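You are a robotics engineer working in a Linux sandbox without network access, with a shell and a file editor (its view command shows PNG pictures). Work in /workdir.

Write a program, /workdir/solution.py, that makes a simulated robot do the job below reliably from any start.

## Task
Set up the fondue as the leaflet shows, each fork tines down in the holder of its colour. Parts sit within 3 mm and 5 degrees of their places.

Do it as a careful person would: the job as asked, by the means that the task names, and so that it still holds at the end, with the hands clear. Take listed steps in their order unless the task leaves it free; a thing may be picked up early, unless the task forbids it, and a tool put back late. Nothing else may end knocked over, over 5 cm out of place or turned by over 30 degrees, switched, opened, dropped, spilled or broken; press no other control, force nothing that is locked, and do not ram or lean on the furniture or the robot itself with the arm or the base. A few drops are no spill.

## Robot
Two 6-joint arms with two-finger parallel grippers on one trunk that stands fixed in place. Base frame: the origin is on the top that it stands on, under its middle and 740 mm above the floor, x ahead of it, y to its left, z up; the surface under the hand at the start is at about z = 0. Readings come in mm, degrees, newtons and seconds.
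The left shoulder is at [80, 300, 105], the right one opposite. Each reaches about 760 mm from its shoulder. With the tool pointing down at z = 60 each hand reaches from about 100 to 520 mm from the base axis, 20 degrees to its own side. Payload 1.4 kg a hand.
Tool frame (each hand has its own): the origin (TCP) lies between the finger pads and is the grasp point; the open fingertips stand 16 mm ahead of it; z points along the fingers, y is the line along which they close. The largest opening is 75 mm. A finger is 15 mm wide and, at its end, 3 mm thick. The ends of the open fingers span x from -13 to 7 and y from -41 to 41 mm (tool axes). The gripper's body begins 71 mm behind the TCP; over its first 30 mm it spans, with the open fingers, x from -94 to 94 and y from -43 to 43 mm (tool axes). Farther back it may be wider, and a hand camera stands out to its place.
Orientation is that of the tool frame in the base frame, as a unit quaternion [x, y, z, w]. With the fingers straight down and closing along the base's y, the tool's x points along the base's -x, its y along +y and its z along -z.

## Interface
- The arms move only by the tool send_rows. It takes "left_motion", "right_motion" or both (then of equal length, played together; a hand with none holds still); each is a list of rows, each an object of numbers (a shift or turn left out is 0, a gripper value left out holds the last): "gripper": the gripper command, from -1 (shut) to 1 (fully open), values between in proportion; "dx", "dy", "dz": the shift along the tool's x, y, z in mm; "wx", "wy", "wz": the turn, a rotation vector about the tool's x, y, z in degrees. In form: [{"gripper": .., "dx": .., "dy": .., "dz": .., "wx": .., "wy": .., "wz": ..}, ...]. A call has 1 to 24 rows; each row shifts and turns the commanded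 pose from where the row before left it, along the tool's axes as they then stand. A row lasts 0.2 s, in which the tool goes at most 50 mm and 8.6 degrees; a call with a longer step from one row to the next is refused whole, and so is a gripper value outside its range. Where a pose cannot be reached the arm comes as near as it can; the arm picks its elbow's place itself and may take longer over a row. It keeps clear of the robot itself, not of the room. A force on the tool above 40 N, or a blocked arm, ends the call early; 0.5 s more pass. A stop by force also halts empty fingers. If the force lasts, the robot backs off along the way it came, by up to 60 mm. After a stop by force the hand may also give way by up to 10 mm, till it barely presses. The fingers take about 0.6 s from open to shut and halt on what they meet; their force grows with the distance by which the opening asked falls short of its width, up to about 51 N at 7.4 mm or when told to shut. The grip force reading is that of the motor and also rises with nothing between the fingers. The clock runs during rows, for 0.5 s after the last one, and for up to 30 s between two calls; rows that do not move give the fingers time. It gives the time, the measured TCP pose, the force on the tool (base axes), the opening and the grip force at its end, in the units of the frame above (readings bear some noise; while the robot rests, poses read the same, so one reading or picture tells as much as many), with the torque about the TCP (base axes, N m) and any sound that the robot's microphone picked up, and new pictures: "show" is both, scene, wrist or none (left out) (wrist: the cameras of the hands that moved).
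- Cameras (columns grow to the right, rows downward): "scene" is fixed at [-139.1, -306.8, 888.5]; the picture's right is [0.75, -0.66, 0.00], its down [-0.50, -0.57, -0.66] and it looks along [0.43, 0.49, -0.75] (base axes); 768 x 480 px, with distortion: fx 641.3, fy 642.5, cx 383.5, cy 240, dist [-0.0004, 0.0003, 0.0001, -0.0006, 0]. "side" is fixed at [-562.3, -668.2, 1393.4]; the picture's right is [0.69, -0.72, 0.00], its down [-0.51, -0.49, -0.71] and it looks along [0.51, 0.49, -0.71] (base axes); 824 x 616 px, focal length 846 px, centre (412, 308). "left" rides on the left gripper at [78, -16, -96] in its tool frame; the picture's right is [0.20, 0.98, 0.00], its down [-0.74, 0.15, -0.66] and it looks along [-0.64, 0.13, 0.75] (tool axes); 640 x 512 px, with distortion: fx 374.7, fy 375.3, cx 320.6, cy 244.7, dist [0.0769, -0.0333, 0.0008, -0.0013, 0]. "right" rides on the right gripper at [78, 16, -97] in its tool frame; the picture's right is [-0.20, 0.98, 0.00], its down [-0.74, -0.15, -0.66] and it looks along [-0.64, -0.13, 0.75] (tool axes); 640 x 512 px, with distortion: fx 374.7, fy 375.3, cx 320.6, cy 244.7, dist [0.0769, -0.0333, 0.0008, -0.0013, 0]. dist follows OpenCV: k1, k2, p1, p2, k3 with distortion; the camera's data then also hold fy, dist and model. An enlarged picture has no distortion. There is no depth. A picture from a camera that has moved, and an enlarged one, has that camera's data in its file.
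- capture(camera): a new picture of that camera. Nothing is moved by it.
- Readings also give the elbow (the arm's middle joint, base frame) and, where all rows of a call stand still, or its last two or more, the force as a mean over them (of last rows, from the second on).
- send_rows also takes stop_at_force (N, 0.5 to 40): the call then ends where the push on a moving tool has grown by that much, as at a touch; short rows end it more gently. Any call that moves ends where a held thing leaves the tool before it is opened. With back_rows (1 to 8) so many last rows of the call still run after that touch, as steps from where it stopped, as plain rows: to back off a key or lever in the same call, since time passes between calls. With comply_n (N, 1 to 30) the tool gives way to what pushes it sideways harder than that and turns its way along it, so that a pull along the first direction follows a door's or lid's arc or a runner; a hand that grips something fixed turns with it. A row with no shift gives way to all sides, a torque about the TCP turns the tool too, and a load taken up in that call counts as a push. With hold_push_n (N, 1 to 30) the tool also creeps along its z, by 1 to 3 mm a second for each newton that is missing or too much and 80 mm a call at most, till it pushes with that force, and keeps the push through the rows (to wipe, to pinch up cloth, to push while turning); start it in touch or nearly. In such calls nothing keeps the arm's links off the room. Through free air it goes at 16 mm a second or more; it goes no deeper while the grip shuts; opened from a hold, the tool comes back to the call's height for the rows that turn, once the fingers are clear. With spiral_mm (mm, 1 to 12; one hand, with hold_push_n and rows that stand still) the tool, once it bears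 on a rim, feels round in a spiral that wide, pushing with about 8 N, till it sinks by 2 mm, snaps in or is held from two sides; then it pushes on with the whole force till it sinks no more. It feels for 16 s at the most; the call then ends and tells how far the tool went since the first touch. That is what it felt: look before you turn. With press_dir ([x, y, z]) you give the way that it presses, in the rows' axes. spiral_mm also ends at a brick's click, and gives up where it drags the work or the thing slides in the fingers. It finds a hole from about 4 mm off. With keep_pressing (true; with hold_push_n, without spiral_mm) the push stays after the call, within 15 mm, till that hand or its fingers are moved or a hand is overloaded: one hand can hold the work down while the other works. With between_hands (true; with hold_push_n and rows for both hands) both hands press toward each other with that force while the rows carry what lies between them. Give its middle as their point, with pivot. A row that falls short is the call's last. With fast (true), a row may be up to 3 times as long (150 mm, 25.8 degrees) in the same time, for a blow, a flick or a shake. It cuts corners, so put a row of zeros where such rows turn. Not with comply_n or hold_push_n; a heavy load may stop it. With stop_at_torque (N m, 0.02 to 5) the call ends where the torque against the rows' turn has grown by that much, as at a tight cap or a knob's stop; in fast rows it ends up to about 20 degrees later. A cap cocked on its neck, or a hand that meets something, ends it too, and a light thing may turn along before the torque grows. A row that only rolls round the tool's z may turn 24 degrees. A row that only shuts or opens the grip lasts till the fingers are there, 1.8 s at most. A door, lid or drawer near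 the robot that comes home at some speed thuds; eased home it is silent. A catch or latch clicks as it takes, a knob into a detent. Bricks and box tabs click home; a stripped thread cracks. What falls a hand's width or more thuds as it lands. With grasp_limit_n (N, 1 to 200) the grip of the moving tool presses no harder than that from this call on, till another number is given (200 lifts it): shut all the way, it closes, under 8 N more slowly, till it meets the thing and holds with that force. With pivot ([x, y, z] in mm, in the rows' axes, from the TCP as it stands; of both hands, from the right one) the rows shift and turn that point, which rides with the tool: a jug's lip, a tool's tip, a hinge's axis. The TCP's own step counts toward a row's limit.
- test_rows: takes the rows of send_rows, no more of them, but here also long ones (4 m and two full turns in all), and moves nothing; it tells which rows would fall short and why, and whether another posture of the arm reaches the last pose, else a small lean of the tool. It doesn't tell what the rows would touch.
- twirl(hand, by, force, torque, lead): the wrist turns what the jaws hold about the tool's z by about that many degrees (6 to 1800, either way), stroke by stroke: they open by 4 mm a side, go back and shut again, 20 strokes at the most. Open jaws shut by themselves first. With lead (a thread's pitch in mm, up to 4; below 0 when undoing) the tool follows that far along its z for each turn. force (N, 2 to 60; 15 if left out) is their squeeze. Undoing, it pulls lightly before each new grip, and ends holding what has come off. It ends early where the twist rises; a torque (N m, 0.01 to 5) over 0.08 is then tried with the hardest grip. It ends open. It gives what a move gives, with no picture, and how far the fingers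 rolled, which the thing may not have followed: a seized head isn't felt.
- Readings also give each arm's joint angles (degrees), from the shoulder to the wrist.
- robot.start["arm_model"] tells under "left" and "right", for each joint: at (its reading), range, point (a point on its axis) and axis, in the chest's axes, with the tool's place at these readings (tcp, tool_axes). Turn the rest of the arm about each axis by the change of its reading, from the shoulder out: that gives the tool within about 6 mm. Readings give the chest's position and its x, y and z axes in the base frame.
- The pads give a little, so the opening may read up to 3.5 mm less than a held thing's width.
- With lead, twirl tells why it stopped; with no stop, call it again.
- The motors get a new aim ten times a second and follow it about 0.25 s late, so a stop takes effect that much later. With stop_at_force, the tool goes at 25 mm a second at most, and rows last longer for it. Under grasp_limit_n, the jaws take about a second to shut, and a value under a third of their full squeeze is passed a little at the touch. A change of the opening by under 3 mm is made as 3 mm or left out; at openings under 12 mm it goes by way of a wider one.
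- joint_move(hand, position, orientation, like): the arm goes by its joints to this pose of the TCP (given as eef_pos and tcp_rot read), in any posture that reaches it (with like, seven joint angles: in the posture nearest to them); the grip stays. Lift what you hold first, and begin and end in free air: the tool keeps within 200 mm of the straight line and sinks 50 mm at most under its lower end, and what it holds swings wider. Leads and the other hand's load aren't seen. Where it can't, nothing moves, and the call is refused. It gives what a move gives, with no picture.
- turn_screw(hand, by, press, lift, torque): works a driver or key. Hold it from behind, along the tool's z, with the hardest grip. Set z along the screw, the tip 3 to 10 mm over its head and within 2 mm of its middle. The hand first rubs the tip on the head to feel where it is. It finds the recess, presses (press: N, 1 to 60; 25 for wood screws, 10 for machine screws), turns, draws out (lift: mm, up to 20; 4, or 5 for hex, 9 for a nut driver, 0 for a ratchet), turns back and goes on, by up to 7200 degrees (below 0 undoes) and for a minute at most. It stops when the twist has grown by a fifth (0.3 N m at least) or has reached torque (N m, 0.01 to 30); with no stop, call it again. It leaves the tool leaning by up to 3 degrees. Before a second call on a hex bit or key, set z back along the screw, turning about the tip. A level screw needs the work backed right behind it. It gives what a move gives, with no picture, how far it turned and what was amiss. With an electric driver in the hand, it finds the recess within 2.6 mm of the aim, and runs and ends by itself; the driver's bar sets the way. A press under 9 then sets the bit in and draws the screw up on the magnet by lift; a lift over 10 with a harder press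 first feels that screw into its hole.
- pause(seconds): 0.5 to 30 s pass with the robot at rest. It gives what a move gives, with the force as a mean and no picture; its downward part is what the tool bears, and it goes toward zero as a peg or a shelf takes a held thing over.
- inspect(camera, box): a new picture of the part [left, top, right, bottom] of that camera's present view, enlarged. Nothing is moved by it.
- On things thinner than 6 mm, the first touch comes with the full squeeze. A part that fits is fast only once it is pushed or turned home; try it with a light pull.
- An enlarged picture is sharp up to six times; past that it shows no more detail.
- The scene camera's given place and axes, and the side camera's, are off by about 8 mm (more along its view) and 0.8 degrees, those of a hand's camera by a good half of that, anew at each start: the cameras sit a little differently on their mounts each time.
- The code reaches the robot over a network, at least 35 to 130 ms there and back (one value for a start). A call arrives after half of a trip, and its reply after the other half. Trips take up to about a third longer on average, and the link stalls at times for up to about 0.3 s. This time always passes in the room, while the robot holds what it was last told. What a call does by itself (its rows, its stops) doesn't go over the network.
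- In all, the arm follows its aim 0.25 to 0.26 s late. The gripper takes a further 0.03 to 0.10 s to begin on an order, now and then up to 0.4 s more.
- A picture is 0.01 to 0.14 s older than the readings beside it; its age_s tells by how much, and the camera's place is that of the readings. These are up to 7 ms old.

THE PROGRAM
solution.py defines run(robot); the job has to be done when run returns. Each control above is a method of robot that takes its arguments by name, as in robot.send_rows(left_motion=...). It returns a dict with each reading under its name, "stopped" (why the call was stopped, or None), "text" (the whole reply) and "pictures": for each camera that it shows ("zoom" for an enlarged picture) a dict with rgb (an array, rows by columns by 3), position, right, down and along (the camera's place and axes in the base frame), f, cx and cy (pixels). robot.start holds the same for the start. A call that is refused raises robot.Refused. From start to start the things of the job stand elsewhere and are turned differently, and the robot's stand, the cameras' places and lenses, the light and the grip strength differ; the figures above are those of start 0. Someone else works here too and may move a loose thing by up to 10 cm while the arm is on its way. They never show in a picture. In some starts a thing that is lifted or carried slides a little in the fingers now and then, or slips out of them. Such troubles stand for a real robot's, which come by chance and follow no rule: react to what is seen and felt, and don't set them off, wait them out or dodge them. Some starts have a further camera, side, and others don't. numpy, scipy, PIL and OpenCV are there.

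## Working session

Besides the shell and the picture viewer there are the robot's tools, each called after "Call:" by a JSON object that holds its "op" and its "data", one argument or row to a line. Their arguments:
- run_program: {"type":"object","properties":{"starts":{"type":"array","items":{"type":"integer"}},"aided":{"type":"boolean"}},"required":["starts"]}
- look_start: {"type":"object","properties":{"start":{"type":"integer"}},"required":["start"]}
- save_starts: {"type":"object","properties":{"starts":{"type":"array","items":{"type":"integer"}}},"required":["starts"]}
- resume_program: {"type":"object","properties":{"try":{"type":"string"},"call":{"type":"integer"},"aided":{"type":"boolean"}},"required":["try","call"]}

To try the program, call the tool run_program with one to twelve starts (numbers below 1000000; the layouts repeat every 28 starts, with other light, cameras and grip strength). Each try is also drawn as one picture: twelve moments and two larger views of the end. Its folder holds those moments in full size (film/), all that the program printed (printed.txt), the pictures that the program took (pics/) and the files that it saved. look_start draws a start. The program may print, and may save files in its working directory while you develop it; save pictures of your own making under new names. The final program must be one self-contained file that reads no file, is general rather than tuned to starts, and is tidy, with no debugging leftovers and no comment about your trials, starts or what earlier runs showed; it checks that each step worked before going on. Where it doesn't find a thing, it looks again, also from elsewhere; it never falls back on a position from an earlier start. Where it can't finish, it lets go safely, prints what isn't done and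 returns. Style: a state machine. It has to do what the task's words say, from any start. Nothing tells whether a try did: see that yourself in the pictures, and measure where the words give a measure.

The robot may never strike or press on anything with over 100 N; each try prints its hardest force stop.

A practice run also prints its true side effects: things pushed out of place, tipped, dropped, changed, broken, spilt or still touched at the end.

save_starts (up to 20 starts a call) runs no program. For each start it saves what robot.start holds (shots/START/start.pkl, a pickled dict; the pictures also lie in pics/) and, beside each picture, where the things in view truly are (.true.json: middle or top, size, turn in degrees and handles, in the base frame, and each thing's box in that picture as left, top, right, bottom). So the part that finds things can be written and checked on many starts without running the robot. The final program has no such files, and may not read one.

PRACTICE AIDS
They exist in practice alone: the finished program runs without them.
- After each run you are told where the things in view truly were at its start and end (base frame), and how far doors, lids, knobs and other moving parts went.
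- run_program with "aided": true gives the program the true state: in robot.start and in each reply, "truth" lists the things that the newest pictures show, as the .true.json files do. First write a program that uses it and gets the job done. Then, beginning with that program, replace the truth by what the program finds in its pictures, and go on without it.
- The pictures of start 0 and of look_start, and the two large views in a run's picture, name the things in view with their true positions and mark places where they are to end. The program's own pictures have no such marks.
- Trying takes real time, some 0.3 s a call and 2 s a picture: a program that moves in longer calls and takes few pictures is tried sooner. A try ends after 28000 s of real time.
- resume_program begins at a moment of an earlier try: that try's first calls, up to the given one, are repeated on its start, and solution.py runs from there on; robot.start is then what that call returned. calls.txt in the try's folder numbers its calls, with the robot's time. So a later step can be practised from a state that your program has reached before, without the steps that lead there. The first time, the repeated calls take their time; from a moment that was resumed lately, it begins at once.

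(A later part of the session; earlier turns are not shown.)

```bash
cd /workdir/dev/src; cat f_arm.py h_room.py
```

```text
# ---------------------------------------------------------------- the arms

UPPER_ARM, FOREARM, FOREARM_BEND, WRIST_LINK, HAND_LENGTH, HAND_OFFSET = 264.0, 245.0, 60.0, 74.0, 166.6, 44.0
LOWEST, HIGHEST = np.array([-140, -88, 29, -88, -88, -118]), np.array([140, 118, 175, 88, 88, 118])
JOINT_AXES = (2, 1, 1, 1, 0, 2)
LINK_WEIGHTS = ((0, (0, 0, 0)), (14, (0, 0, 132)), (10, (-55, 0, 122)), (4.7, (0, 0, 50)), (4, (0, 0, 40)), (8, (4, 0, 72)))
FULL_GAP = 75.0


def link_poses(q):
    """Poses of the six links and of the tool against the arm's foot."""
    q, T, poses = np.asarray(q), np.eye(4), []
    steps = (0, 0, 0), (20, 0, 0), (0, 0, UPPER_ARM), (-FOREARM_BEND, 0, FOREARM), (0, 0, WRIST_LINK), (0, 0, 0)
    for i, (step, axis) in enumerate(zip(steps, JOINT_AXES)):
        T = T @ at(*step) @ about(axis, q[..., i])
        poses.append(T)
    return [*poses, T @ at(HAND_OFFSET, 0, HAND_LENGTH)]


def joint_angles(T):
    """The joint angles for tool poses against the arm's foot; the elbow's is 0 where they are out of reach."""
    wrist = (T @ at(-HAND_OFFSET, 0, -HAND_LENGTH))[..., :3, 3]
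    swing = bearing(wrist)
    R = rz(-swing) @ T
    yaw = -np.arcsin(np.clip(R[..., 1, 2], -1, 1)) / RAD
    pitch = wrap(np.arctan2(R[..., 0, 2], R[..., 2, 2]) / RAD - 150) + 150
    roll = bearing((rx(-yaw) @ ry(-pitch) @ R)[..., 0])
    out = norm(wrist[..., :2]) - 20 - WRIST_LINK * np.sin(pitch * RAD)
    up = wrist[..., 2] - WRIST_LINK * np.cos(pitch * RAD)
    forearm = np.hypot(FOREARM, FOREARM_BEND)
    fold = (out ** 2 + up ** 2 - UPPER_ARM ** 2 - forearm ** 2) / (2 * UPPER_ARM * forearm)
    bend = np.arccos(np.clip(fold, -1, 1))
    shoulder = (np.arctan2(out, up) - np.arctan2(forearm * np.sin(bend), UPPER_ARM + forearm * np.cos(bend))) / RAD
    elbow = (bend + np.arctan2(FOREARM_BEND, FOREARM)) / RAD * (np.abs(fold) < 0.98)
    return np.stack([swing, shoulder, elbow, pitch - shoulder - elbow, yaw, roll], -1)


class Tool(Frame):
    """Where a hand truly is. Each joint differs from its reading by an offset, a bend under load, backlash and play."""

    OFFSET, BEND, LASH, PLAY, LOAD = (slice(i, min(i + 6, 25)) for i in range(0, 25, 6))
    PLAY_SIGMAS = np.array([0.06, 0.05, 0.05, 0.08, 0.08, 0.08])
    SIGMAS = np.r_[1.2, 1.2, 1.5, 2.2, 2.2, 2.2, 0, 0.04, 0.05, 0.25, 0.6, 0, [0.04] * 6, PLAY_SIGMAS, 0]

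    def __init__(self, foot, read):
        super().__init__(parent=foot)
        self.values = np.zeros(25)
        self.values[self.BEND], self.values[self.LASH] = (0, 0.03, 0.04, 0.4, 1.2, 0), (-0.11, -0.01, 0, -0.02, -0.07, -0.03)
        self.read, self.heading, self.load_place = read, np.zeros(6), np.zeros(3)
        self.correct(0)

    def torques(self, q):
        """Gravity's torques on the joints (N m): from the arm itself, and from each newton of a load."""
        poses = link_poses(q)
        origins, axes = (np.array([T[:3, k] for T, k in zip(poses, columns)]) for columns in ([3] * 6, JOINT_AXES))
        places = np.array([carry(T, place) for T, (_, place) in zip(poses, LINK_WEIGHTS)] + [carry(poses[6], self.load_place)])
        each = (np.cross(places[:, None] - origins, -UP) * axes).sum(2) / 1000
        return np.array([weight for weight, _ in LINK_WEIGHTS]) @ np.tril(each[:6]), each[6]

    def errors(self, q):
        own, load = self.torques(q)
        v = self.values
        return v[self.OFFSET] + v[self.BEND] * (own + v[self.LOAD] * load) + v[self.LASH] * self.heading + v[self.PLAY]

    def correct(self, step):
        self.values += step
        self.q = self.read + self.errors(self.read)
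        self.poses = link_poses(self.q)
        self.T = self.poses[6]

    def slopes(self):
        J = np.array([np.r_[np.cross(T[:3, k], self.T[:3, 3] - T[:3, 3]) * RAD, T[:3, k]] for T, k in zip(self.poses, JOINT_AXES)]).T
        own, load = self.torques(self.read)
        return np.c_[J, J * (own + self.values[self.LOAD] * load), J * self.heading, J, J @ (self.values[self.BEND] * load)]

    def follow(self, read, belief):
        moved, self.read = read - self.read, read
        self.heading = np.clip(self.heading + moved / 0.1, -1, 1)
        keep = np.exp(-np.sqrt(norm(moved) / 10))
        self.values[self.PLAY] *= keep
        belief.loosen(self.slots[self.PLAY], self.PLAY_SIGMAS * np.sqrt(1 - keep ** 2), keep)
        self.correct(0)

    def bear(self, weight, place, belief):
        self.values[self.LOAD], self.load_place = weight, place
        belief.loosen(self.slots[self.LOAD], [weight / 2], 0)
        self.correct(0)


class Stopped(Exception):
    """The robot ended a move early."""


class Arm:
    GIVE = np.array([0, 0.28, 0.28, 7, 7, 7])           # degrees by which the motors give way for each N m of a load
    STICK = np.array([0.5, 0.5, 0.7, 1.1, 1.1, 1.1])    # degrees by which friction may hold the joints off their command
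    MOST_TRIM = np.array([10, 10, 10, 3, 3, 3])

    def __init__(self, robot, belief, name, team):
        self.robot, self.belief, self.name, self.team = robot, belief, name, team
        self.side = 1 if name == "left" else -1
        self.drawn_foot = at(60, 300 * self.side, 104.8)
        self.foot = belief.add(Frame(self.drawn_foot), (2, 2, 4, 0.7, 0.9, 0.2))
        self.command = self.read_pose(robot.start)
        self.tool = belief.add(Tool(self.foot, joint_angles(inv(self.drawn_foot) @ self.command)), Tool.SIGMAS)
        self.lens = robot.start["pictures"][name]
        self.camera = belief.add(Frame(inv(self.command) @ camera_pose(self.lens), self.tool), (4, 3, 5.5, 0.35, 0.35, 0.35))
        self.body = PALM, camera_housing(self.side)
        self.body_skin = np.vstack([shape.skin(3, 0.2) for shape in self.body])
        self.held, self.grip, self.weight, self.trim, self.stirred = None, None, 0.0, np.zeros(6), False
        self.note(robot.start)

    def read_pose(self, reply):
        return pose(Rotation.from_quat(reply[self.name + "_tcp_rot"]).as_matrix(), reply[self.name + "_eef_pos"])

    def note(self, reply):
        self.tool.follow(joint_angles(inv(self.drawn_foot) @ self.read_pose(reply)), self.belief)
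        self.gap = reply[self.name + "_finger_gap"]

    def calm(self):
        """Lets the arms come to rest."""
        if any(arm.stirred for arm in self.team):
            reply = self.robot.pause(seconds=0.5)
            for arm in self.team:
                arm.note(reply)
                arm.stirred = False

    def picture(self, part=None):
        if part:
            return self.robot.inspect(camera=self.name, box=part)["pictures"]["zoom"]
        return self.robot.capture(camera=self.name)["pictures"][self.name]

    def distrust(self, share):
        """Opens the calibration to correction again, by a share of the first doubt about it."""
        self.belief.loosen(self.tool.slots[Tool.OFFSET], share * Tool.SIGMAS[Tool.OFFSET])

    def parts(self, q=None, gap=None):
        """The fingers, the hand's body and the links, as they stand now or at other joint angles."""
        poses = self.tool.poses if q is None else link_poses(q)
        return [Frame(poses[6], self.foot, fingers(round(gap or self.gap, 1)), 1.0),
                *[Frame(poses[6], self.foot, shape, 2.0) for shape in self.body],
                *[Frame(T, self.foot, shape) for T, shape in zip(poses, LINKS)]]

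    def angles(self, poses):
        return joint_angles(inv(self.foot.world) @ poses)

    def leeway(self, q):
        """Degrees to the nearest joint limit."""
        read = q - self.tool.errors(self.tool.read)
        return np.minimum(read - LOWEST, HIGHEST - read).min(-1)

    def bear(self, thing):
        """Reckons from now on with the weight of this thing in the hand, or with none."""
        self.weight = thing.weight if thing else 0.0
        self.tool.bear(self.weight, carry(thing.T, thing.shape.middle) if thing else np.zeros(3), self.belief)

    def sag(self, read):
        return self.GIVE * self.weight * self.tool.torques(read)[1]

    def commanded(self):
        return joint_angles(inv(self.drawn_foot) @ self.command)

    def rebase(self):
        """The robot may shift its command unasked; in free air it can't lie far from where the arm has come to rest."""
        lag = self.tool.read - self.sag(self.tool.read) - self.commanded()
        self.command = self.drawn_foot @ link_poses(self.commanded() + lag - lag.clip(-self.STICK, self.STICK))[6]

    def send(self, path, gap=None, **options):
        """Moves through these true joint angles, one row each."""
        reads = [q - self.tool.errors(q - self.tool.errors(q)) for q in path]
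        self.play(self.drawn_foot @ link_poses([read - self.sag(read) for read in reads])[6], gap, **options)

    def play(self, commands, gap=None, **options):
        for first in range(0, len(commands), 24):
            rows = []
            for command in commands[first:first + 24]:
                step, self.command = inv(self.command) @ command, command
                rows.append(dict(zip(("dx", "dy", "dz", "wx", "wy", "wz"), np.r_[step[:3, 3], turn_of(step[:3, :3])].tolist())))
                if gap is not None:
                    rows[-1]["gripper"] = float(np.clip(2 * gap / FULL_GAP - 1, -1, 1))
            reply, self.stirred = self.robot.send_rows(**{self.name + "_motion": rows}, **options), True
            for arm in self.team:
                arm.note(reply)
            if reply["stopped"]:
                self.command, self.trim = self.read_pose(reply), np.zeros(6)
                raise Stopped(reply["stopped"])

    def rest(self, rows, gap=None):
        self.play([self.command] * rows, gap)

    def aimed(self):
        """The true joint angles that the present command asks for."""
        read = self.commanded() + self.sag(self.commanded())
        return read + self.tool.errors(read)

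    def swing(self, stops, speed=1.0, gap=None, **options):
        """Moves the joints evenly to each of these true angles in turn, easing in and out."""
        path, start = [], self.aimed()
        for stop in stops:
            for count in itertools.count(1):
                shares = np.arange(count + 1) / count
                leg = start + np.outer(0.3 * shares + 0.35 * (1 - np.cos(np.pi * shares)), stop - start)
                T = link_poses(leg)[6]
                steps = inv(T[:-1]) @ T[1:]
                if norm(steps[:, :3, 3]).max() < 44 * speed and norm(turn_of(steps[:, :3, :3])).max() < 8 * speed:
                    break
            path, start = [*path, *leg[1:]], stop
        self.trim = np.zeros(6)
        self.send(path, gap, **options)
        self.rebase()

    def slide(self, goal, pace=6.0, **options):
        """Moves the tool straight to a true pose, by so many mm in each row."""
        start = self.foot.world @ link_poses(self.aimed())[6]
        way = change(start, changed(goal, self.trim))
        count = int(max(norm(way[:3]) / pace, norm(way[3:]) / min(pace / 2, 6))) + 1
        self.send(self.angles(np.array([changed(start, way * (i + 1) / count) for i in range(count)])), **options)

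    def draw_off(self, shift):
        """Moves the tool straight into free air."""
        self.slide(at(*shift) @ self.tool.world)
        self.rebase()

    def approach(self, goal, point, gains=0.7, **options):
        """Slides to a true pose, trims the next command by what a point that rides with the tool falls short, and gives that."""
        self.slide(goal, **options)
        error = change(self.tool.world @ at(*point), goal @ at(*point))
        step = lever(-goal[:3, :3] @ point) @ (error * gains * (1, 1, 1, 0.7, 0.7, 0.7))
        self.trim = np.clip(self.trim + step, -self.MOST_TRIM, self.MOST_TRIM)
        return error

    def bring(self, goal, gains=0.7, **options):
        """Approaches the pose in which the held thing is at a goal."""
        return self.approach(goal @ inv(self.held.T), self.held.T[:3, 3], gains, **options)

    def settle(self, goal, point, within, tries=4, **options):
        """Approaches a pose till the point is within so many mm of its place."""
        for _ in range(tries):
            trim, error = self.trim, self.approach(goal, point, **options)
            if norm(error[:3]) < within and norm(error[3:]) < 0.5 + within:
                self.trim = trim
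                break
# ---------------------------------------------------------------- the room: clearance, routes and places to look from

class Setback(Exception):
    """A step did not work out."""


def framed(cameras, spots, distance):
    """Which spots lie within distance and well inside the pictures of these hand cameras, clear of shut fingers."""
    local = carry(inv(cameras), spots)
    across, down = (local[..., i] / local[..., 2].clip(1) for i in (0, 1))
    return (np.abs(across) < 0.72) & (down > -0.54) & (down < np.minimum(1.2 * np.abs(across) - 0.22, 0.25)) & (norm(local) < distance)


def shortest_way(lengths, risks, toll, patience):
    """A way from stop 0 to stop 1 with a small sum of lengths and tolls. The more tolls were asked, the more risks are shunned."""
    costs = np.full(lengths.shape, np.nan)
    while True:
        asked = np.isfinite(costs).sum() / 4 + np.isinf(costs).sum() / 2
        hopes = np.where(np.isnan(costs), lengths * (1 + asked * risks) if asked < patience else np.inf, costs)
        totals, before = dijkstra(hopes, indices=1, return_predecessors=True)
        if totals[0] == np.inf:
            return None
        way = [0]
        while way[-1] != 1:
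            way.append(before[way[-1]])
        untried = [leg for leg in chain(way) if np.isnan(costs[leg])]
        if not untried:
            return way
        i, j = max(untried, key=lambda leg: hopes[leg])
        costs[i, j] = costs[j, i] = lengths[i, j] + toll(i, j)


class Room:
    LOW_CLUTTER, HIGH_CLUTTER = 170, 290      # how high things that are not part of the set may stand, near and far
    FLAT_CLUTTER = 13                         # how high the forks' rest is, which may lie wherever the table isn't bare
    SWEEP = np.array([9, 9, 8, 5, 4, 3])      # mm that the hand moves for each degree of each joint, at most
    SCATTER = np.array([12, 10, 15, 15, 15, 25])

    def __init__(self, robot):
        self.belief, self.arms = Belief(), []
        self.arms += [Arm(robot, self.belief, name, self.arms) for name in ("left", "right")]
        self.slate, self.stack, self.forks = fondue_set()
        self.things = [self.belief.add(thing, np.ones(6)) for thing in (self.slate, *self.stack, *self.forks)]
        self.mast = Frame(shape=MAST)
        self.bare_votes, self.under = np.zeros(len(TABLE)), np.zeros(len(TABLE), bool)
        self.openness = np.full(TABLE_SIZE, -60.0)
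        self.finger_skin = fingers(0).skin(3, 0.2)
        self.link_skins = [shape.skin(40) for shape in LINKS]
        self.random = np.random.default_rng(0)

    @property
    def bare(self):
        return self.bare_votes > 0

    def other(self, arm):
        return self.arms[arm is self.arms[0]]

    def standing(self, without=()):
        return [thing for thing in self.things if thing.known and thing not in without]

    def obstacles(self, arm):
        return [*self.standing([arm.held]), self.mast, *self.other(arm).parts()]

    def claim(self, things):
        """Maps the ground that is bare or under these things; something unknown may stand on the rest, if that is wide."""
        for thing in things:
            self.under |= KDTree(carry(thing.world, thing.shape.surface)[:, :2]).query(TABLE[:, :2])[0] < 14
        unknown = np.pad(~(self.bare | self.under).reshape(TABLE_SIZE), 3, constant_values=True)
        unknown = ndimage.binary_opening(unknown, np.ones((3, 3)))[3:-3, 3:-3]
        if not unknown.all():
            signed = ndimage.distance_transform_edt(~unknown) - ndimage.distance_transform_edt(unknown)
            self.openness = TABLE_STEP * (signed - np.sign(signed) / 2)

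    @staticmethod
    def mapped(values, points, outside):
        """Reads a map of the table under these points."""
        cells = np.moveaxis((points - TABLE[0])[..., :2] / TABLE_STEP, -1, 0)
        return ndimage.map_coordinates(values.reshape(TABLE_SIZE), cells, float, order=1, cval=outside)

    def room_from_clutter(self, arm, points):
        """Distance of each point from where something unknown may stand."""
        reach = norm(points[..., :2] - arm.foot.world[:2, 3])
        height = np.clip(self.LOW_CLUTTER + 1.4 * (reach - 330), self.LOW_CLUTTER, self.HIGH_CLUTTER)
        return np.maximum(points[..., 2] - height, self.mapped(self.openness, points, -60))

    @staticmethod
    def nearest(points, obstacles):
        """Distance of each point from the nearest of the obstacles."""
        room, flat = np.full(points.shape[:-1], 45.0), points.reshape(-1, 3)
        low, high = flat.min(0), flat.max(0)
        for obstacle in obstacles:
            T = obstacle.world
            middle = carry(T, obstacle.shape.middle)
            if norm(middle - middle.clip(low, high)) < obstacle.shape.radius + 45:
                room = np.minimum(room, obstacle.shape.distance(carry(inv(T), flat)).reshape(room.shape))
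        return room

    @staticmethod
    def padding(points):
        """The extra room that points in a tool's frame need, as its turn is never quite right."""
        return 0.07 * (norm(points[..., [0, 2]]) - 25).clip(0, 160)

    def clearance(self, arm, q, gap, obstacles, load=None, floor=0):
        """The room round each point of an arm, its hand and its load at these joint angles: from what is known, and from clutter."""
        poses = [arm.foot.world @ T for T in link_poses(q)]
        points = np.vstack([self.finger_skin + np.outer(np.sign(self.finger_skin[:, 1] + 1e-9), (0, gap / 2, 0)), arm.body_skin])
        pads = self.padding(points)
        if load:
            points, pads = np.vstack([points, carry(load.T, load.shape.surface)]), np.r_[pads, np.zeros(len(load.shape.surface))]
        points = carry(poses[6], points)
        own = np.minimum(*(LINKS[i].distance(carry(inv(poses[i]), points)) for i in (0, 1)))
        floor = np.maximum(floor, np.where(pads > 4, self.FLAT_CLUTTER * self.mapped(~self.bare, points, 1), floor))
        upper_arm, *links = (carry(poses[i], self.link_skins[i]) for i in (1, 2, 3, 4))
        room = np.minimum(np.minimum(points[..., 2] - floor, own), self.nearest(points, obstacles)) - pads
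        room = np.c_[room, self.nearest(np.concatenate([upper_arm, *links], 1), obstacles) - 10]
        for fork in obstacles:
            if fork in self.forks and fork.parent is self.slate:
                spine = carry(inv(poses[6]) @ fork.world, Fork.SPINE)
                distances = [shape.distance(spine, 65) for shape in (fingers(0), fingers(round(gap)), *arm.body)]
                room = np.c_[room, (np.min(distances, 0) - self.padding(spine)).min(1) - Fork.BERTH]
        return room, self.room_from_clutter(arm, np.concatenate([points, *links], 1))

    def room_to_move(self, arm, q):
        return [room.min(1) for room in self.clearance(arm, q, arm.gap, self.obstacles(arm), arm.held, 15)]

    @staticmethod
    def raised(arm, q, level):
        """Joint angles that bring the tool up to a level, unturned if the arm can do that."""
        T = link_poses(q)[6]
        rise = max(level - T[2, 3], 0)
        straight = joint_angles(up(rise) @ T)
        return straight if arm.leeway(straight) > 2 else q - (0, rise / norm(T[:2, 3]) / RAD, 0, 0, 0, 0)

    def route(self, arm, goal):
        """Joint angles to pass through on the shortest clear way to the goal, found in a map of likely stops."""
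        ends = np.array([arm.aimed(), goal])
        hands, spare = link_poses(ends)[6][:, :3, 3], np.array(self.room_to_move(arm, ends))

        def tolls(q):
            """What it costs to pass at these angles: near its ends a way may be about as tight as they are."""
            away = norm(link_poses(q)[6][:, None, :3, 3] - hands)
            wanted = np.minimum((spare[:, None] - 1.5 + 0.12 * away).min(2), 22)
            lack, exposure = (wanted - self.room_to_move(arm, q)).clip(0)
            return np.where(lack > 0.4 * wanted[0].clip(0), np.inf, 6 * lack + exposure + 0.1 * exposure ** 2)

        def toll(a, b):
            path, total = np.linspace(a, b, int(np.abs(b - a) @ self.SWEEP / 16) + 4)[1:-1], 0
            for part in (path[1::2], path[::2]):
                total += tolls(part).sum() if total < np.inf else 0
            return total

        if arm.leeway(goal) < 0:
            raise Setback(f"the {arm.name} arm can't reach that far")
        if toll(*ends) < 3:
            return [goal]
        highs = np.array([[self.raised(arm, q, max(hand[2] + rise, hands[:, 2].max() + rise - 60)) for q, hand in zip(ends, hands)]
                          for rise in (20, 45, 80, 130, 200)])
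        stops = np.vstack([ends, *highs, highs.mean(1)])
        for count in (120, 300):
            shares, spreads = self.random.uniform(-0.3, 1.3, (count, 1)).clip(0, 1), self.random.uniform(0.1, 2, (count, 1))
            drawn = ends[0] + shares * (ends[1] - ends[0]) + spreads * self.random.normal((0, -15, 0, 0, 0, 0), self.SCATTER, (count, 6))
            stops = np.vstack([stops, drawn[arm.leeway(drawn) > 2]])
            stops = stops[np.r_[True, True, tolls(stops[2:]) < 3]]
            low = np.exp(-link_poses((stops[:, None] + stops) / 2)[6][..., 2, 3] / 70)
            way = shortest_way(norm((stops[:, None] - stops) * self.SWEEP) / 16 + 4, 0.1 * low, lambda i, j: toll(stops[i], stops[j]), count)
            if way:
                return list(stops[way[1:]])
        raise Setback(f"no clear way for the {arm.name} arm")

    def go(self, arm, goal):
        arm.swing(self.route(arm, goal), 0.5 if arm.held else 0.9)

    def park(self, arm):
        goal = np.array([10 * arm.side, -25, 85, 75, 0, 0])
        if np.abs(arm.aimed() - goal).max() > 5:
            self.go(arm, goal)

    def outlooks(self, arm, aims, distances, slant):
        """Joint angles and poses at random from which a hand's camera looks at these aims, leaning by up to slant."""
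        count, random = len(aims), self.random
        cameras = (pose(p=aims) @ rz(random.uniform(0, 360, count)) @ ry(180 - random.uniform(0, slant, count))
                   @ up(-random.uniform(*distances, count)) @ rz(random.uniform(0, 360, count)) @ rx(-random.uniform(8, 24, count)))
        q = arm.angles(cameras @ inv(arm.camera.T))
        reachable = arm.leeway(q) > 4
        return q[reachable], cameras[reachable]

    @staticmethod
    def effort(arm, q):
        return 0.001 * np.abs(q - arm.tool.q) @ (1, 1, 1, 0.5, 0.5, 0.3)

    def roomy(self, arm, q):
        return np.minimum(*self.room_to_move(arm, q)) > 22

    def vantage(self, arm, spots, weights, liking):
        """Joint angles from which the hand's camera sees most of these spots on the table, and how much that is worth."""
        q, cameras = self.outlooks(arm, spots[self.random.choice(len(spots), 6000, p=weights / weights.sum())], (300, 475), 45)
        eyes = cameras[:, :3, 3]
        worths = framed(cameras, spots, 600) * unit(eyes[:, None] - spots)[..., 2].clip(0) * weights
        factor = liking(eyes) * (1 - self.effort(arm, q))
        order, best, screens = np.argsort(-worths.sum(1) * factor), (None, 0.0), self.obstacles(arm)
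        for batch in np.array_split(order, len(order) // 50 + 1):
            if not len(batch) or worths[batch[0]].sum() * factor[batch[0]] <= 1.1 * best[1]:
                break
            for i in batch[self.roomy(arm, q[batch])]:
                worth = worths[i] @ in_sight(spots, eyes[i], screens) * factor[i]
                best = (q[i], worth) if worth > best[1] else best
        return best
```

```bash
cd /workdir/dev/src; cat i_watch.py j_plan.py
```

```text
# ---------------------------------------------------------------- keeping the belief up to date with the hands' cameras

class Watch(Room):
    EXPECTED, SOUGHT = 0.62, 0.75               # the share of its edges that a thing has to show, where it is expected and elsewhere
    ABSENT = 0.5                                # the share below which it is not there
    NUDGE = np.array([2.5, 2.5, 1, 1, 1, 2])    # how far a thing may have been pushed and still be followed

    def __init__(self, robot):
        super().__init__(robot)
        self.holder_votes = np.zeros((len(HOLDERS), len(COLOURS)))

    def surroundings(self, thing):
        """Points on a thing, and where they would be with it in its seat if that is near."""
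        foot, points = thing.world[:3, 3], carry(thing.world, thing.shape.surface)
        way = carry(thing.support.world, thing.offset) - foot if thing.offset else np.zeros(3)
        return np.vstack([points, points + way]) if norm(way) < 100 else points

    def view(self, arm, blockers, focus=None):
        """A new picture from a hand's camera, enlarged round a thing if one is given."""
        arm.calm()
        blockers = [part for each in blockers for part in each.parts()]
        part = View(arm.lens, arm.camera, blockers).narrow(self.surroundings(focus)) if focus else None
        return View(arm.picture(part), arm.camera, blockers)

    def sight_fingers(self, arm):
        """Finds how the hand's camera sits against its fingers."""
        for gap in (FULL_GAP, 40, 10):
            arm.rest(3, gap)
            view = self.view(arm, [])
            tips = Frame(parent=arm.tool, shape=fingers(arm.gap))
            fit = Fit(view, tips, [], self.belief.doubt(tips, view), starts=60)
            if fit.share < self.SOUGHT:
                return False
            self.belief.learn(fit)
        return True

    def look(self, arm, focus=None):
        """Takes in a new picture from a hand's camera; tells of each thing that it should show whether it does."""
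        view = self.view(arm, self.arms, focus)
        table = self.table_colour(view)
        things = sorted(self.standing(), key=lambda thing: -len(Trace(view, thing, self.standing()).points))
        present = [thing for thing in things if not thing.missing]
        seen = {thing: self.follow(view, table, thing) for thing in things}
        if lost := [thing for thing in present if thing.missing]:
            arm.distrust(min(0.15 * len(lost) ** 2, 1))
            seen |= {thing: self.follow(view, table, thing) for thing in lost}
        if not focus:
            seen |= {thing: True for thing in self.things if thing.missing and self.find(view, table, thing)}
            if seen.get(self.slate):
                self.read_holders(view, table)
                for thing in self.standing([self.slate]):
                    thing.missing |= thing.parent is None and self.inside_slate(thing)
            self.note_bare_table(view)
        return collections.defaultdict(lambda: None, seen)

    def follow(self, view, table, thing):
        """Fits a thing where it is expected, or notes that it is missing there; gives None if the view leaves that open."""
        others, prior = self.standing([thing]), self.belief.doubt(thing, view)
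        fit = Fit(view, thing, others, prior)
        loose, vague = thing.parent is None, np.trace(prior[:3, :3]) > 8 ** 2
        if fit.count >= 50 and fit.share < self.SOUGHT and not vague:
            nudged = Fit(view, thing, others, prior + np.diag(self.NUDGE ** 2))
            if nudged.share > max(self.SOUGHT, fit.share + 0.15):
                fit = nudged
                self.belief.loosen(thing.slots, self.NUDGE)
        if vague:
            seen = fit.count >= 35 and fit.share > self.SOUGHT and (isinstance(thing.parent, Tool) or looks_right(view, table, fit))
        else:
            seen = fit.count >= 20 and fit.share > self.EXPECTED
        if seen:
            self.belief.learn(fit)
            thing.missing = False
            return True
        absent = fit.share < self.ABSENT or vague and loose
        if absent and loose and not thing.missing and fit.count >= 30 and view.shows(thing, others) > 0.7:
            thing.missing = True
        return False if absent and fit.count >= 40 else None

    def inside_slate(self, thing):
        return not self.slate.missing and self.nearest(carry(thing.world, thing.shape.surface), [self.slate]).min() < -3

    def find(self, view, table, thing):
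        """Searches a whole view for a thing."""
        others = [other for other in self.standing([thing]) if other.parent is not thing and not other.missing]
        fits = []
        falls = [(up(level) @ thing.on_table, thing.FALLEN) for level in (0, SLATE_TOP + 3) if thing.fallen]
        for lying, doubt in [(thing.at_rest, thing.FOUND), *falls]:
            def fitted(T):
                probe = Frame(T, shape=thing.shape)
                return Fit(view, probe, others, self.belief.doubt(probe, view) + np.diag(np.square(doubt)), (4, 4, 6, 4, 4, 6))

            for T in likely_poses(view, table, thing, lying, others):
                fits.append(fitted(T))
                if fits[-1].share > 0.5 and ROUND < thing.period < 180:
                    fits += [fitted(T @ rz(spin)) for spin in range(ROUND, thing.period, ROUND)]
            fits = [fit for fit in fits if fit.share > self.SOUGHT and (fit.count > 150 or view.shows(fit.placed, others) > 0.8)
                    and looks_right(view, table, fit) and not self.inside_slate(fit.placed)]
            if fits:
                fit = max(fits, key=lambda each: each.gain)
                thing.T, thing.known, thing.missing, fit.thing = fit.thing.T, True, False, thing
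                self.belief.loosen(thing.slots, doubt, 0)
                self.belief.learn(fit)
                return True
        return False

    def read_holders(self, view, table):
        for votes, (x, y) in zip(self.holder_votes, HOLDERS):
            values = view.colours(carry(self.slate.world, circle(8, HOLDER_TOP + 0.5) + (x, y, 0)), self.standing())
            votes += [has_colour(values, table, colour).sum() for colour in COLOURS]
        order = max(itertools.permutations(range(len(HOLDERS))), key=lambda each: self.holder_votes[each, range(len(COLOURS))].sum())
        if (self.holder_votes[order, range(len(COLOURS))] > 0.6 * self.holder_votes.sum(1)[list(order)] + 4).sum() >= len(COLOURS) - 1:
            for fork, holder in zip(self.forks, order):
                fork.offset = (*HOLDERS[holder], HOLDER_FLOOR)

    def table_colour(self, view, sure=False):
        """The table's colour in a view: where it is known to be bare, else beside the things, else (unless sure) anywhere."""
        beside = ndimage.binary_dilation(self.under.reshape(TABLE_SIZE), iterations=2).ravel() & ~self.under
        for spots in (self.bare, beside) if sure else (self.bare, beside, TABLE[:, 0] < 560):
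            values = view.colours(TABLE[spots], self.standing())
            if len(values) >= 20:
                return np.median(values[values.sum(1) >= np.percentile(values.sum(1), 20)], 0)
        return None if sure else np.median(view.levels[3], (0, 1))

    def note_bare_table(self, view):
        self.claim([thing for thing in self.standing() if thing.parent is None])
        table = self.table_colour(view, True)
        shown = np.all([view.sees(TABLE + step, self.standing()) for step in circle(16, 0, 4)], 0)
        shown &= unit(view.world[:3, 3] - TABLE)[:, 2] > 0.6
        if shown.any() and table is not None:
            values = view.sample(view.project(TABLE[shown, None] + np.column_stack(grid(*[np.arange(-10, 11, 2.5)] * 2, [0])))[0], 1)
            bare = ~shown
            bare[shown] = (np.ptp(values.mean(2), axis=1) < 0.08 * table.mean()) & has_colour(values, table, "table").all(1)
            bare = ndimage.binary_opening(bare.reshape(TABLE_SIZE), np.ones((3, 3))).ravel()
            self.bare_votes = np.clip(self.bare_votes + shown * np.where(bare, 1, -0.6), -3, 3)
            self.claim([])

    def look_from(self, arm, q, focus=None):
        self.go(arm, q)
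        if not arm.held and arm.gap > 15:
            arm.rest(3, 10)
        return self.look(arm, focus)

    def explore(self, wanted, most):
        """Looks at the table from one place after another, as long as wanted(spots) gives weights for spots on it."""
        spots = TABLE[(TABLE % (2 * TABLE_STEP) == 0).all(1)]
        fresh, eyes_tried = np.exp(-(norm((spots - (400, 180, 0)) / (290, 480, 1)) ** 4)), []

        def liking(eyes):
            return np.prod([1 - 0.7 * np.exp(-(norm(eyes - eye) / 120) ** 2) for eye in eyes_tried], 0)

        while len(eyes_tried) < most and (weights := fresh * wanted(spots)).any():
            (q, _), arm = max(((self.vantage(arm, spots, weights, liking), arm) for arm in self.arms), key=lambda each: each[0][1])
            if q is None:
                break
            self.park(self.other(arm))
            self.look_from(arm, q)
            eyes_tried.append(arm.camera.world[:3, 3])
            fresh[framed(arm.camera.world, spots, 600)] *= 0.2

    def look_for(self, things):
        """Looks for those of these things that are missing, first near where they were; tells whether all are found."""
        def wanted(spots):
            return sum(0.1 + 10 * np.exp(-(norm(spots - carry(thing.world, thing.shape.middle)) / 130) ** 2) if thing.known else 1
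                       for thing in things if thing.missing)

        self.explore(wanted, 14)
        return not any(thing.missing for thing in things)

    def look_for_room(self):
        """Looks at the unmapped ground that both arms reach."""
        def wanted(spots):
            return (KDTree(TABLE[self.bare | self.under]).query(spots)[0] > 0) * np.exp(-(norm(spots - (330, 0, 0)) / 250) ** 2)

        self.explore(wanted, 3)

    @staticmethod
    def spread(thing, doubt):
        """By how many mm a thing's foot or top may be off, mainly sideways, given the doubt about its pose."""
        ends = [np.diag([1, 1, 0.6]) @ lever(UP * height)[:3] for height in (0, thing.shape.high[2])]
        return np.sqrt(max(np.linalg.eigvalsh(end @ doubt @ end.T).max() for end in ends))

    def vagueness(self, thing):
        return self.spread(thing, self.belief.doubt(thing, thing.support))

    def vagueness_after(self, arm, camera, thing, blockers):
        """The vagueness that an enlarged picture from this pose of a hand's camera would leave."""
        view = View(arm.lens, Frame(camera), blockers + [Frame(camera @ inv(arm.camera.T), shape=fingers(10))])
        view.narrow(self.surroundings(thing))
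        own, base = np.zeros((6, 6)), np.diag([0.3, 0.3, 0.3, 10, 10, 10])
        for each in {thing, thing.support, self.slate}:
            trace, shift = Trace(view, each, self.standing()), lever(each.world[:3, 3] - thing.world[:3, 3])
            (own if each is thing else base)[:] += (len(trace.points) > 30) * shift.T @ trace.promise() @ shift
        firmness = np.linalg.inv(self.belief.doubt(thing, thing.support) + 1e-6 * np.eye(6))
        return self.spread(thing, np.linalg.inv(firmness + own - own @ np.linalg.solve(own + base, own)))

    def best_outlook(self, arm, thing, eyes_tried):
        """The cost and the joint angles of the most telling look at a thing against its support."""
        q, cameras = self.outlooks(arm, np.tile(self.surroundings(thing).mean(0), (5000, 1)), (200, 600), 78)
        eyes, blockers, options = cameras[:, :3, 3], self.other(arm).parts(), [(np.inf, None)]
        costs = self.effort(arm, q) + norm(eyes - thing.world[:3, 3]) / 2000 + sum(np.exp(-(norm(eyes - eye) / 100) ** 2) for eye in eyes_tried)
        for batch in np.array_split(np.arange(len(q)), len(q) // 40 + 1) if len(q) else ():
            options += [(max(self.vagueness_after(arm, cameras[i], thing, blockers), 0.6 * thing.sure) * (1 + costs[i]), q[i])
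                        for i in batch[self.roomy(arm, q[batch])]]
            if len(options) > 60:
                break
        return min(options, key=lambda option: option[0])

    def study(self, thing, arms, sure):
        """Looks at a thing from the most telling places till its pose is that sure; gives the arm that saw it last, if any."""
        witness, eyes_tried = None, []
        while arms and len(eyes_tried) < 3 and self.vagueness(thing) > sure:
            (_, q), arm = min(((self.best_outlook(arm, thing, eyes_tried), arm) for arm in arms), key=lambda each: each[0][0])
            if q is None:
                break
            seen = self.look_from(arm, q, thing)[thing]
            if seen is False:
                self.belief.loosen(thing.slots, self.NUDGE)
            witness = arm if seen else None
            eyes_tried.append(arm.camera.world[:3, 3])
        return witness
# ---------------------------------------------------------------- choosing arms, grips, and places to pass things on

HOVER = 22          # how far clear of a thing the fingers stop for a first look, and a part over its seat
DETOUR = 12         # what a hand-over costs against other ways
FERRY = 36          # what it costs to set a thing down on the way


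def withdrawn(grip, distance):
    """The tool's pose in the thing's frame, so far back from a grip."""
    return at(*grip.out * distance) @ grip.pose


def ends(grips):
    """The tool's poses in the thing's frame at these grips, and where the way to them begins."""
    return np.array([[withdrawn(grip, share * (grip.depth + HOVER)) for grip in grips] for share in (0, 1)])


class Planner(Watch):
    def seat(self, thing):
        """A thing's pose on its support."""
        return pose(self.slate.world[:3, :3], carry(thing.support.world, thing.offset))

    def target(self, thing):
        """Where to put a thing: as near to its place on the slate as to that on its support."""
        return (self.seat(thing) + self.slate.world @ at(*thing.place)) / 2

    @staticmethod
    def strain(arm, poses):
        """How near an arm comes to its limits in going through the poses along the first axis."""
        leeway = arm.leeway(arm.angles(poses)).min(0)
        return np.where(leeway > (0.5 if arm.held else 3.5), 40 / leeway.clip(1), np.inf)

    def awkwardness(self, arm, poses, gap, obstacles):
        """The strain of these poses and how little room they leave; plans keep a margin that the grip, once taken, may use up."""
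        costs = self.strain(arm, poses).ravel()
        for stage in poses.reshape(len(poses), -1, 4, 4):
            left = np.flatnonzero(np.isfinite(costs))
            for batch in np.array_split(left, len(left) // 300 + 1) if len(left) else ():
                room, from_clutter = self.clearance(arm, arm.angles(stage[batch]), gap, obstacles, floor=-1.5)
                least = room.min(1).clip(-5)
                costs[batch] += np.where(least > (-2 if arm.held else 0.3), 5 * np.exp(-least / 1.5), np.inf)
                costs[batch] += 0.25 * np.exp(-room.clip(0) / 6).sum(1) + 0.02 * (20 - from_clutter).clip(0, 60).sum(1)
        return costs.reshape(poses.shape[1:-2])

    def fixed(self, without):
        return [*self.standing([without]), self.mast]

    def pick_costs(self, arm, thing, T, grips):
        obstacles = [*self.fixed(thing), Frame(T, shape=thing.shape)]
        return self.awkwardness(arm, T @ ends(grips), max(grip.opening for grip in grips), obstacles) + [grip.cost for grip in grips]

    def put_costs(self, arm, thing, goals, grips, depth):
        """The cost of bringing a thing down to each goal (rows) with each grip (columns), and of leaving it there."""
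        held, left = goals[:, None] @ ends(grips)[:, None]
        gap = min(grips[0].width + 12, FULL_GAP)
        return self.awkwardness(arm, np.array([held, left, up(depth + HOVER) @ held]), gap, self.fixed(thing))

    def seat_costs(self, arm, thing, grips):
        return self.put_costs(arm, thing, self.seat(thing) @ rz(np.arange(0, 360, thing.period)), grips, thing.depth)

    def best_taking(self, arm, thing):
        """The cost and the grip with which an arm would best take a fork from the other, to seat it."""
        grips = [grip for grip in thing.grips if grip.kind == "take"][::len(TURNS)]
        if not grips:
            return np.inf, None
        costs = self.seat_costs(arm, thing, grips).min(0) + [grip.cost for grip in grips]
        return DETOUR + costs.min(), grips[costs.argmin()]

    def finish_costs(self, arm, thing):
        """For each of a thing's grips, the cost of seating it once this arm holds it so."""
        passed_on = np.where([grip.kind == "offer" for grip in thing.grips], self.best_taking(self.other(arm), thing)[0], np.inf)
        return np.minimum(self.seat_costs(arm, thing, thing.grips).min(0), passed_on)

    def best_pick(self, thing, due, whim):
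        """The arm and the grip (give or take a whim) to pick a thing up with: to seat it if it is due, else to set it down."""
        picks = np.array([self.pick_costs(arm, thing, thing.world, thing.grips) for arm in self.arms])
        if not np.isfinite(picks).any():
            thing.missing = thing.parent is None
            raise Setback(f"no hand can get at the {thing.name}")
        finishes = np.array([self.finish_costs(arm, thing) if due and np.isfinite(costs).any() else costs + np.inf
                             for arm, costs in zip(self.arms, picks)])
        for attempt in range(5):
            costs = picks + finishes.clip(None, FERRY * (1 + (attempt + thing.ferried) ** 3)) + self.random.uniform(0, whim + 4 * attempt, picks.shape)
            i, k = np.unravel_index(costs.argmin(), costs.shape)
            if finishes[i, k] < np.inf or self.best_spot(self.arms[i], thing, thing.grips[k]) is not None:
                return self.arms[i], thing.grips[k]
            if attempt == 1:
                self.look_for_room()
        raise Setback(f"no free spot for the {thing.name}")

    @staticmethod
    def present_grip(arm):
        return arm.grip._replace(pose=inv(arm.held.T))

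    def best_seating(self, arm, whim):
        """The turn (give or take a whim) with which an arm best seats what it holds, or None if it can't."""
        costs = self.seat_costs(arm, arm.held, [self.present_grip(arm)])[:, 0]
        costs += self.random.uniform(0, whim, len(costs))
        return rz(costs.argmin() * arm.held.period) if np.isfinite(costs).any() else None

    def free_spots(self, thing):
        """Poses in which a thing would lie on bare table, and how much room each leaves round it."""
        bare = self.bare | (self.nearest(TABLE + (0, 0, 5), [Frame(thing.origin, shape=thing.shape)]) < 1)
        bare &= self.nearest(TABLE + (0, 0, 5), self.fixed(thing)) > 10
        poses = (pose(p=TABLE[bare])[:, None] @ rz(TURNS) @ thing.on_table).reshape(-1, 4, 4)
        outlines = carry(poses, thing.shape.surface[::5]) * (1, 1, 0)
        return poses, KDTree(TABLE[~bare]).query(outlines)[0].min(1)

    def best_spot(self, arm, thing, grip, passing_on=True):
        """Where an arm should set down a thing that it holds so, for one of the arms to seat it from there; or None."""
        poses, room = self.free_spots(thing)
        costs = self.strain(arm, poses @ ends([grip])) + np.where(room > 22, 250 / room.clip(22, 70), np.inf)
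        chosen = self.random.permutation(np.flatnonzero(np.isfinite(costs)))[:300]
        poses, costs, takers = poses[chosen], costs[chosen], []
        for taker in self.arms if passing_on else ():
            finishes = self.finish_costs(taker, thing)
            if np.isfinite(finishes).any():
                takers.append((taker, [each for each, cost in zip(thing.grips, finishes) if cost < np.inf], finishes[finishes < np.inf]))
        hopes = costs + np.min([(self.strain(taker, poses[:, None] @ ends(grips)[:, None]) + finishes).min(1)
                                for taker, grips, finishes in takers] or [0 * costs], 0)
        options = []
        for i in np.argsort(hopes)[:np.isfinite(hopes).sum()]:
            cost = costs[i] + self.put_costs(arm, thing, poses[i:i + 1], [grip], 0)[0, 0]
            if np.isfinite(cost) and takers:
                cost += min((self.pick_costs(taker, thing, poses[i], grips) + finishes).min() for taker, grips, finishes in takers)
            options += [(cost, i)] * bool(np.isfinite(cost))
            if len(options) == 10:
                break
        return poses[min(options)[1]] if options else None

    def best_meeting(self, giver, grip):
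        """Joint angles at which one arm offers its fork, and the turn about it with which the other takes this grip."""
        taker, fork, count = self.other(giver), giver.held, 4000
        places = self.random.uniform((200, -120, 140), (460, 160, 340), (count, 3))
        forks = pose(Rotation.from_quat(self.random.normal(size=(count, 4))).as_matrix(), places) @ up(-grip.pose[2, 3])
        gives = forks @ ends([self.present_grip(giver)])
        costs = self.strain(giver, gives) + 0.01 * places[:, 2]
        forks, gives, costs = forks[costs < np.inf], gives[:, costs < np.inf], costs[costs < np.inf]
        takes = forks[:, None] @ rz(TURNS) @ ends([grip])[:, None]
        hopes, options = costs[:, None] + self.strain(taker, takes), []
        for i in np.argsort(hopes.min(1))[:np.isfinite(hopes.min(1)).sum()]:
            q = giver.angles(gives[0, i])
            if min(room.min() for room in self.clearance(giver, q[None], giver.gap, self.fixed(fork), fork)) > 30:
                totals = costs[i] + self.awkwardness(taker, takes[:, i], grip.opening, [*self.fixed(fork), *giver.parts(q)])
                k = totals.argmin()
                if totals[k] < np.inf:
                    leaving = self.awkwardness(giver, gives[:, i:i + 1], giver.grip.opening, taker.parts(taker.angles(takes[0, i, k]), 12))
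                    options += [(totals[k] + leaving[0], i, k)] * bool(leaving[0] < np.inf)
            if len(options) == 25:
                break
        if not options:
            raise Setback(f"the hands can't meet with the {fork.name}")
        _, i, k = min(options)
        return giver.angles(gives[0, i]), grip._replace(pose=rz(TURNS[k]) @ grip.pose)
```

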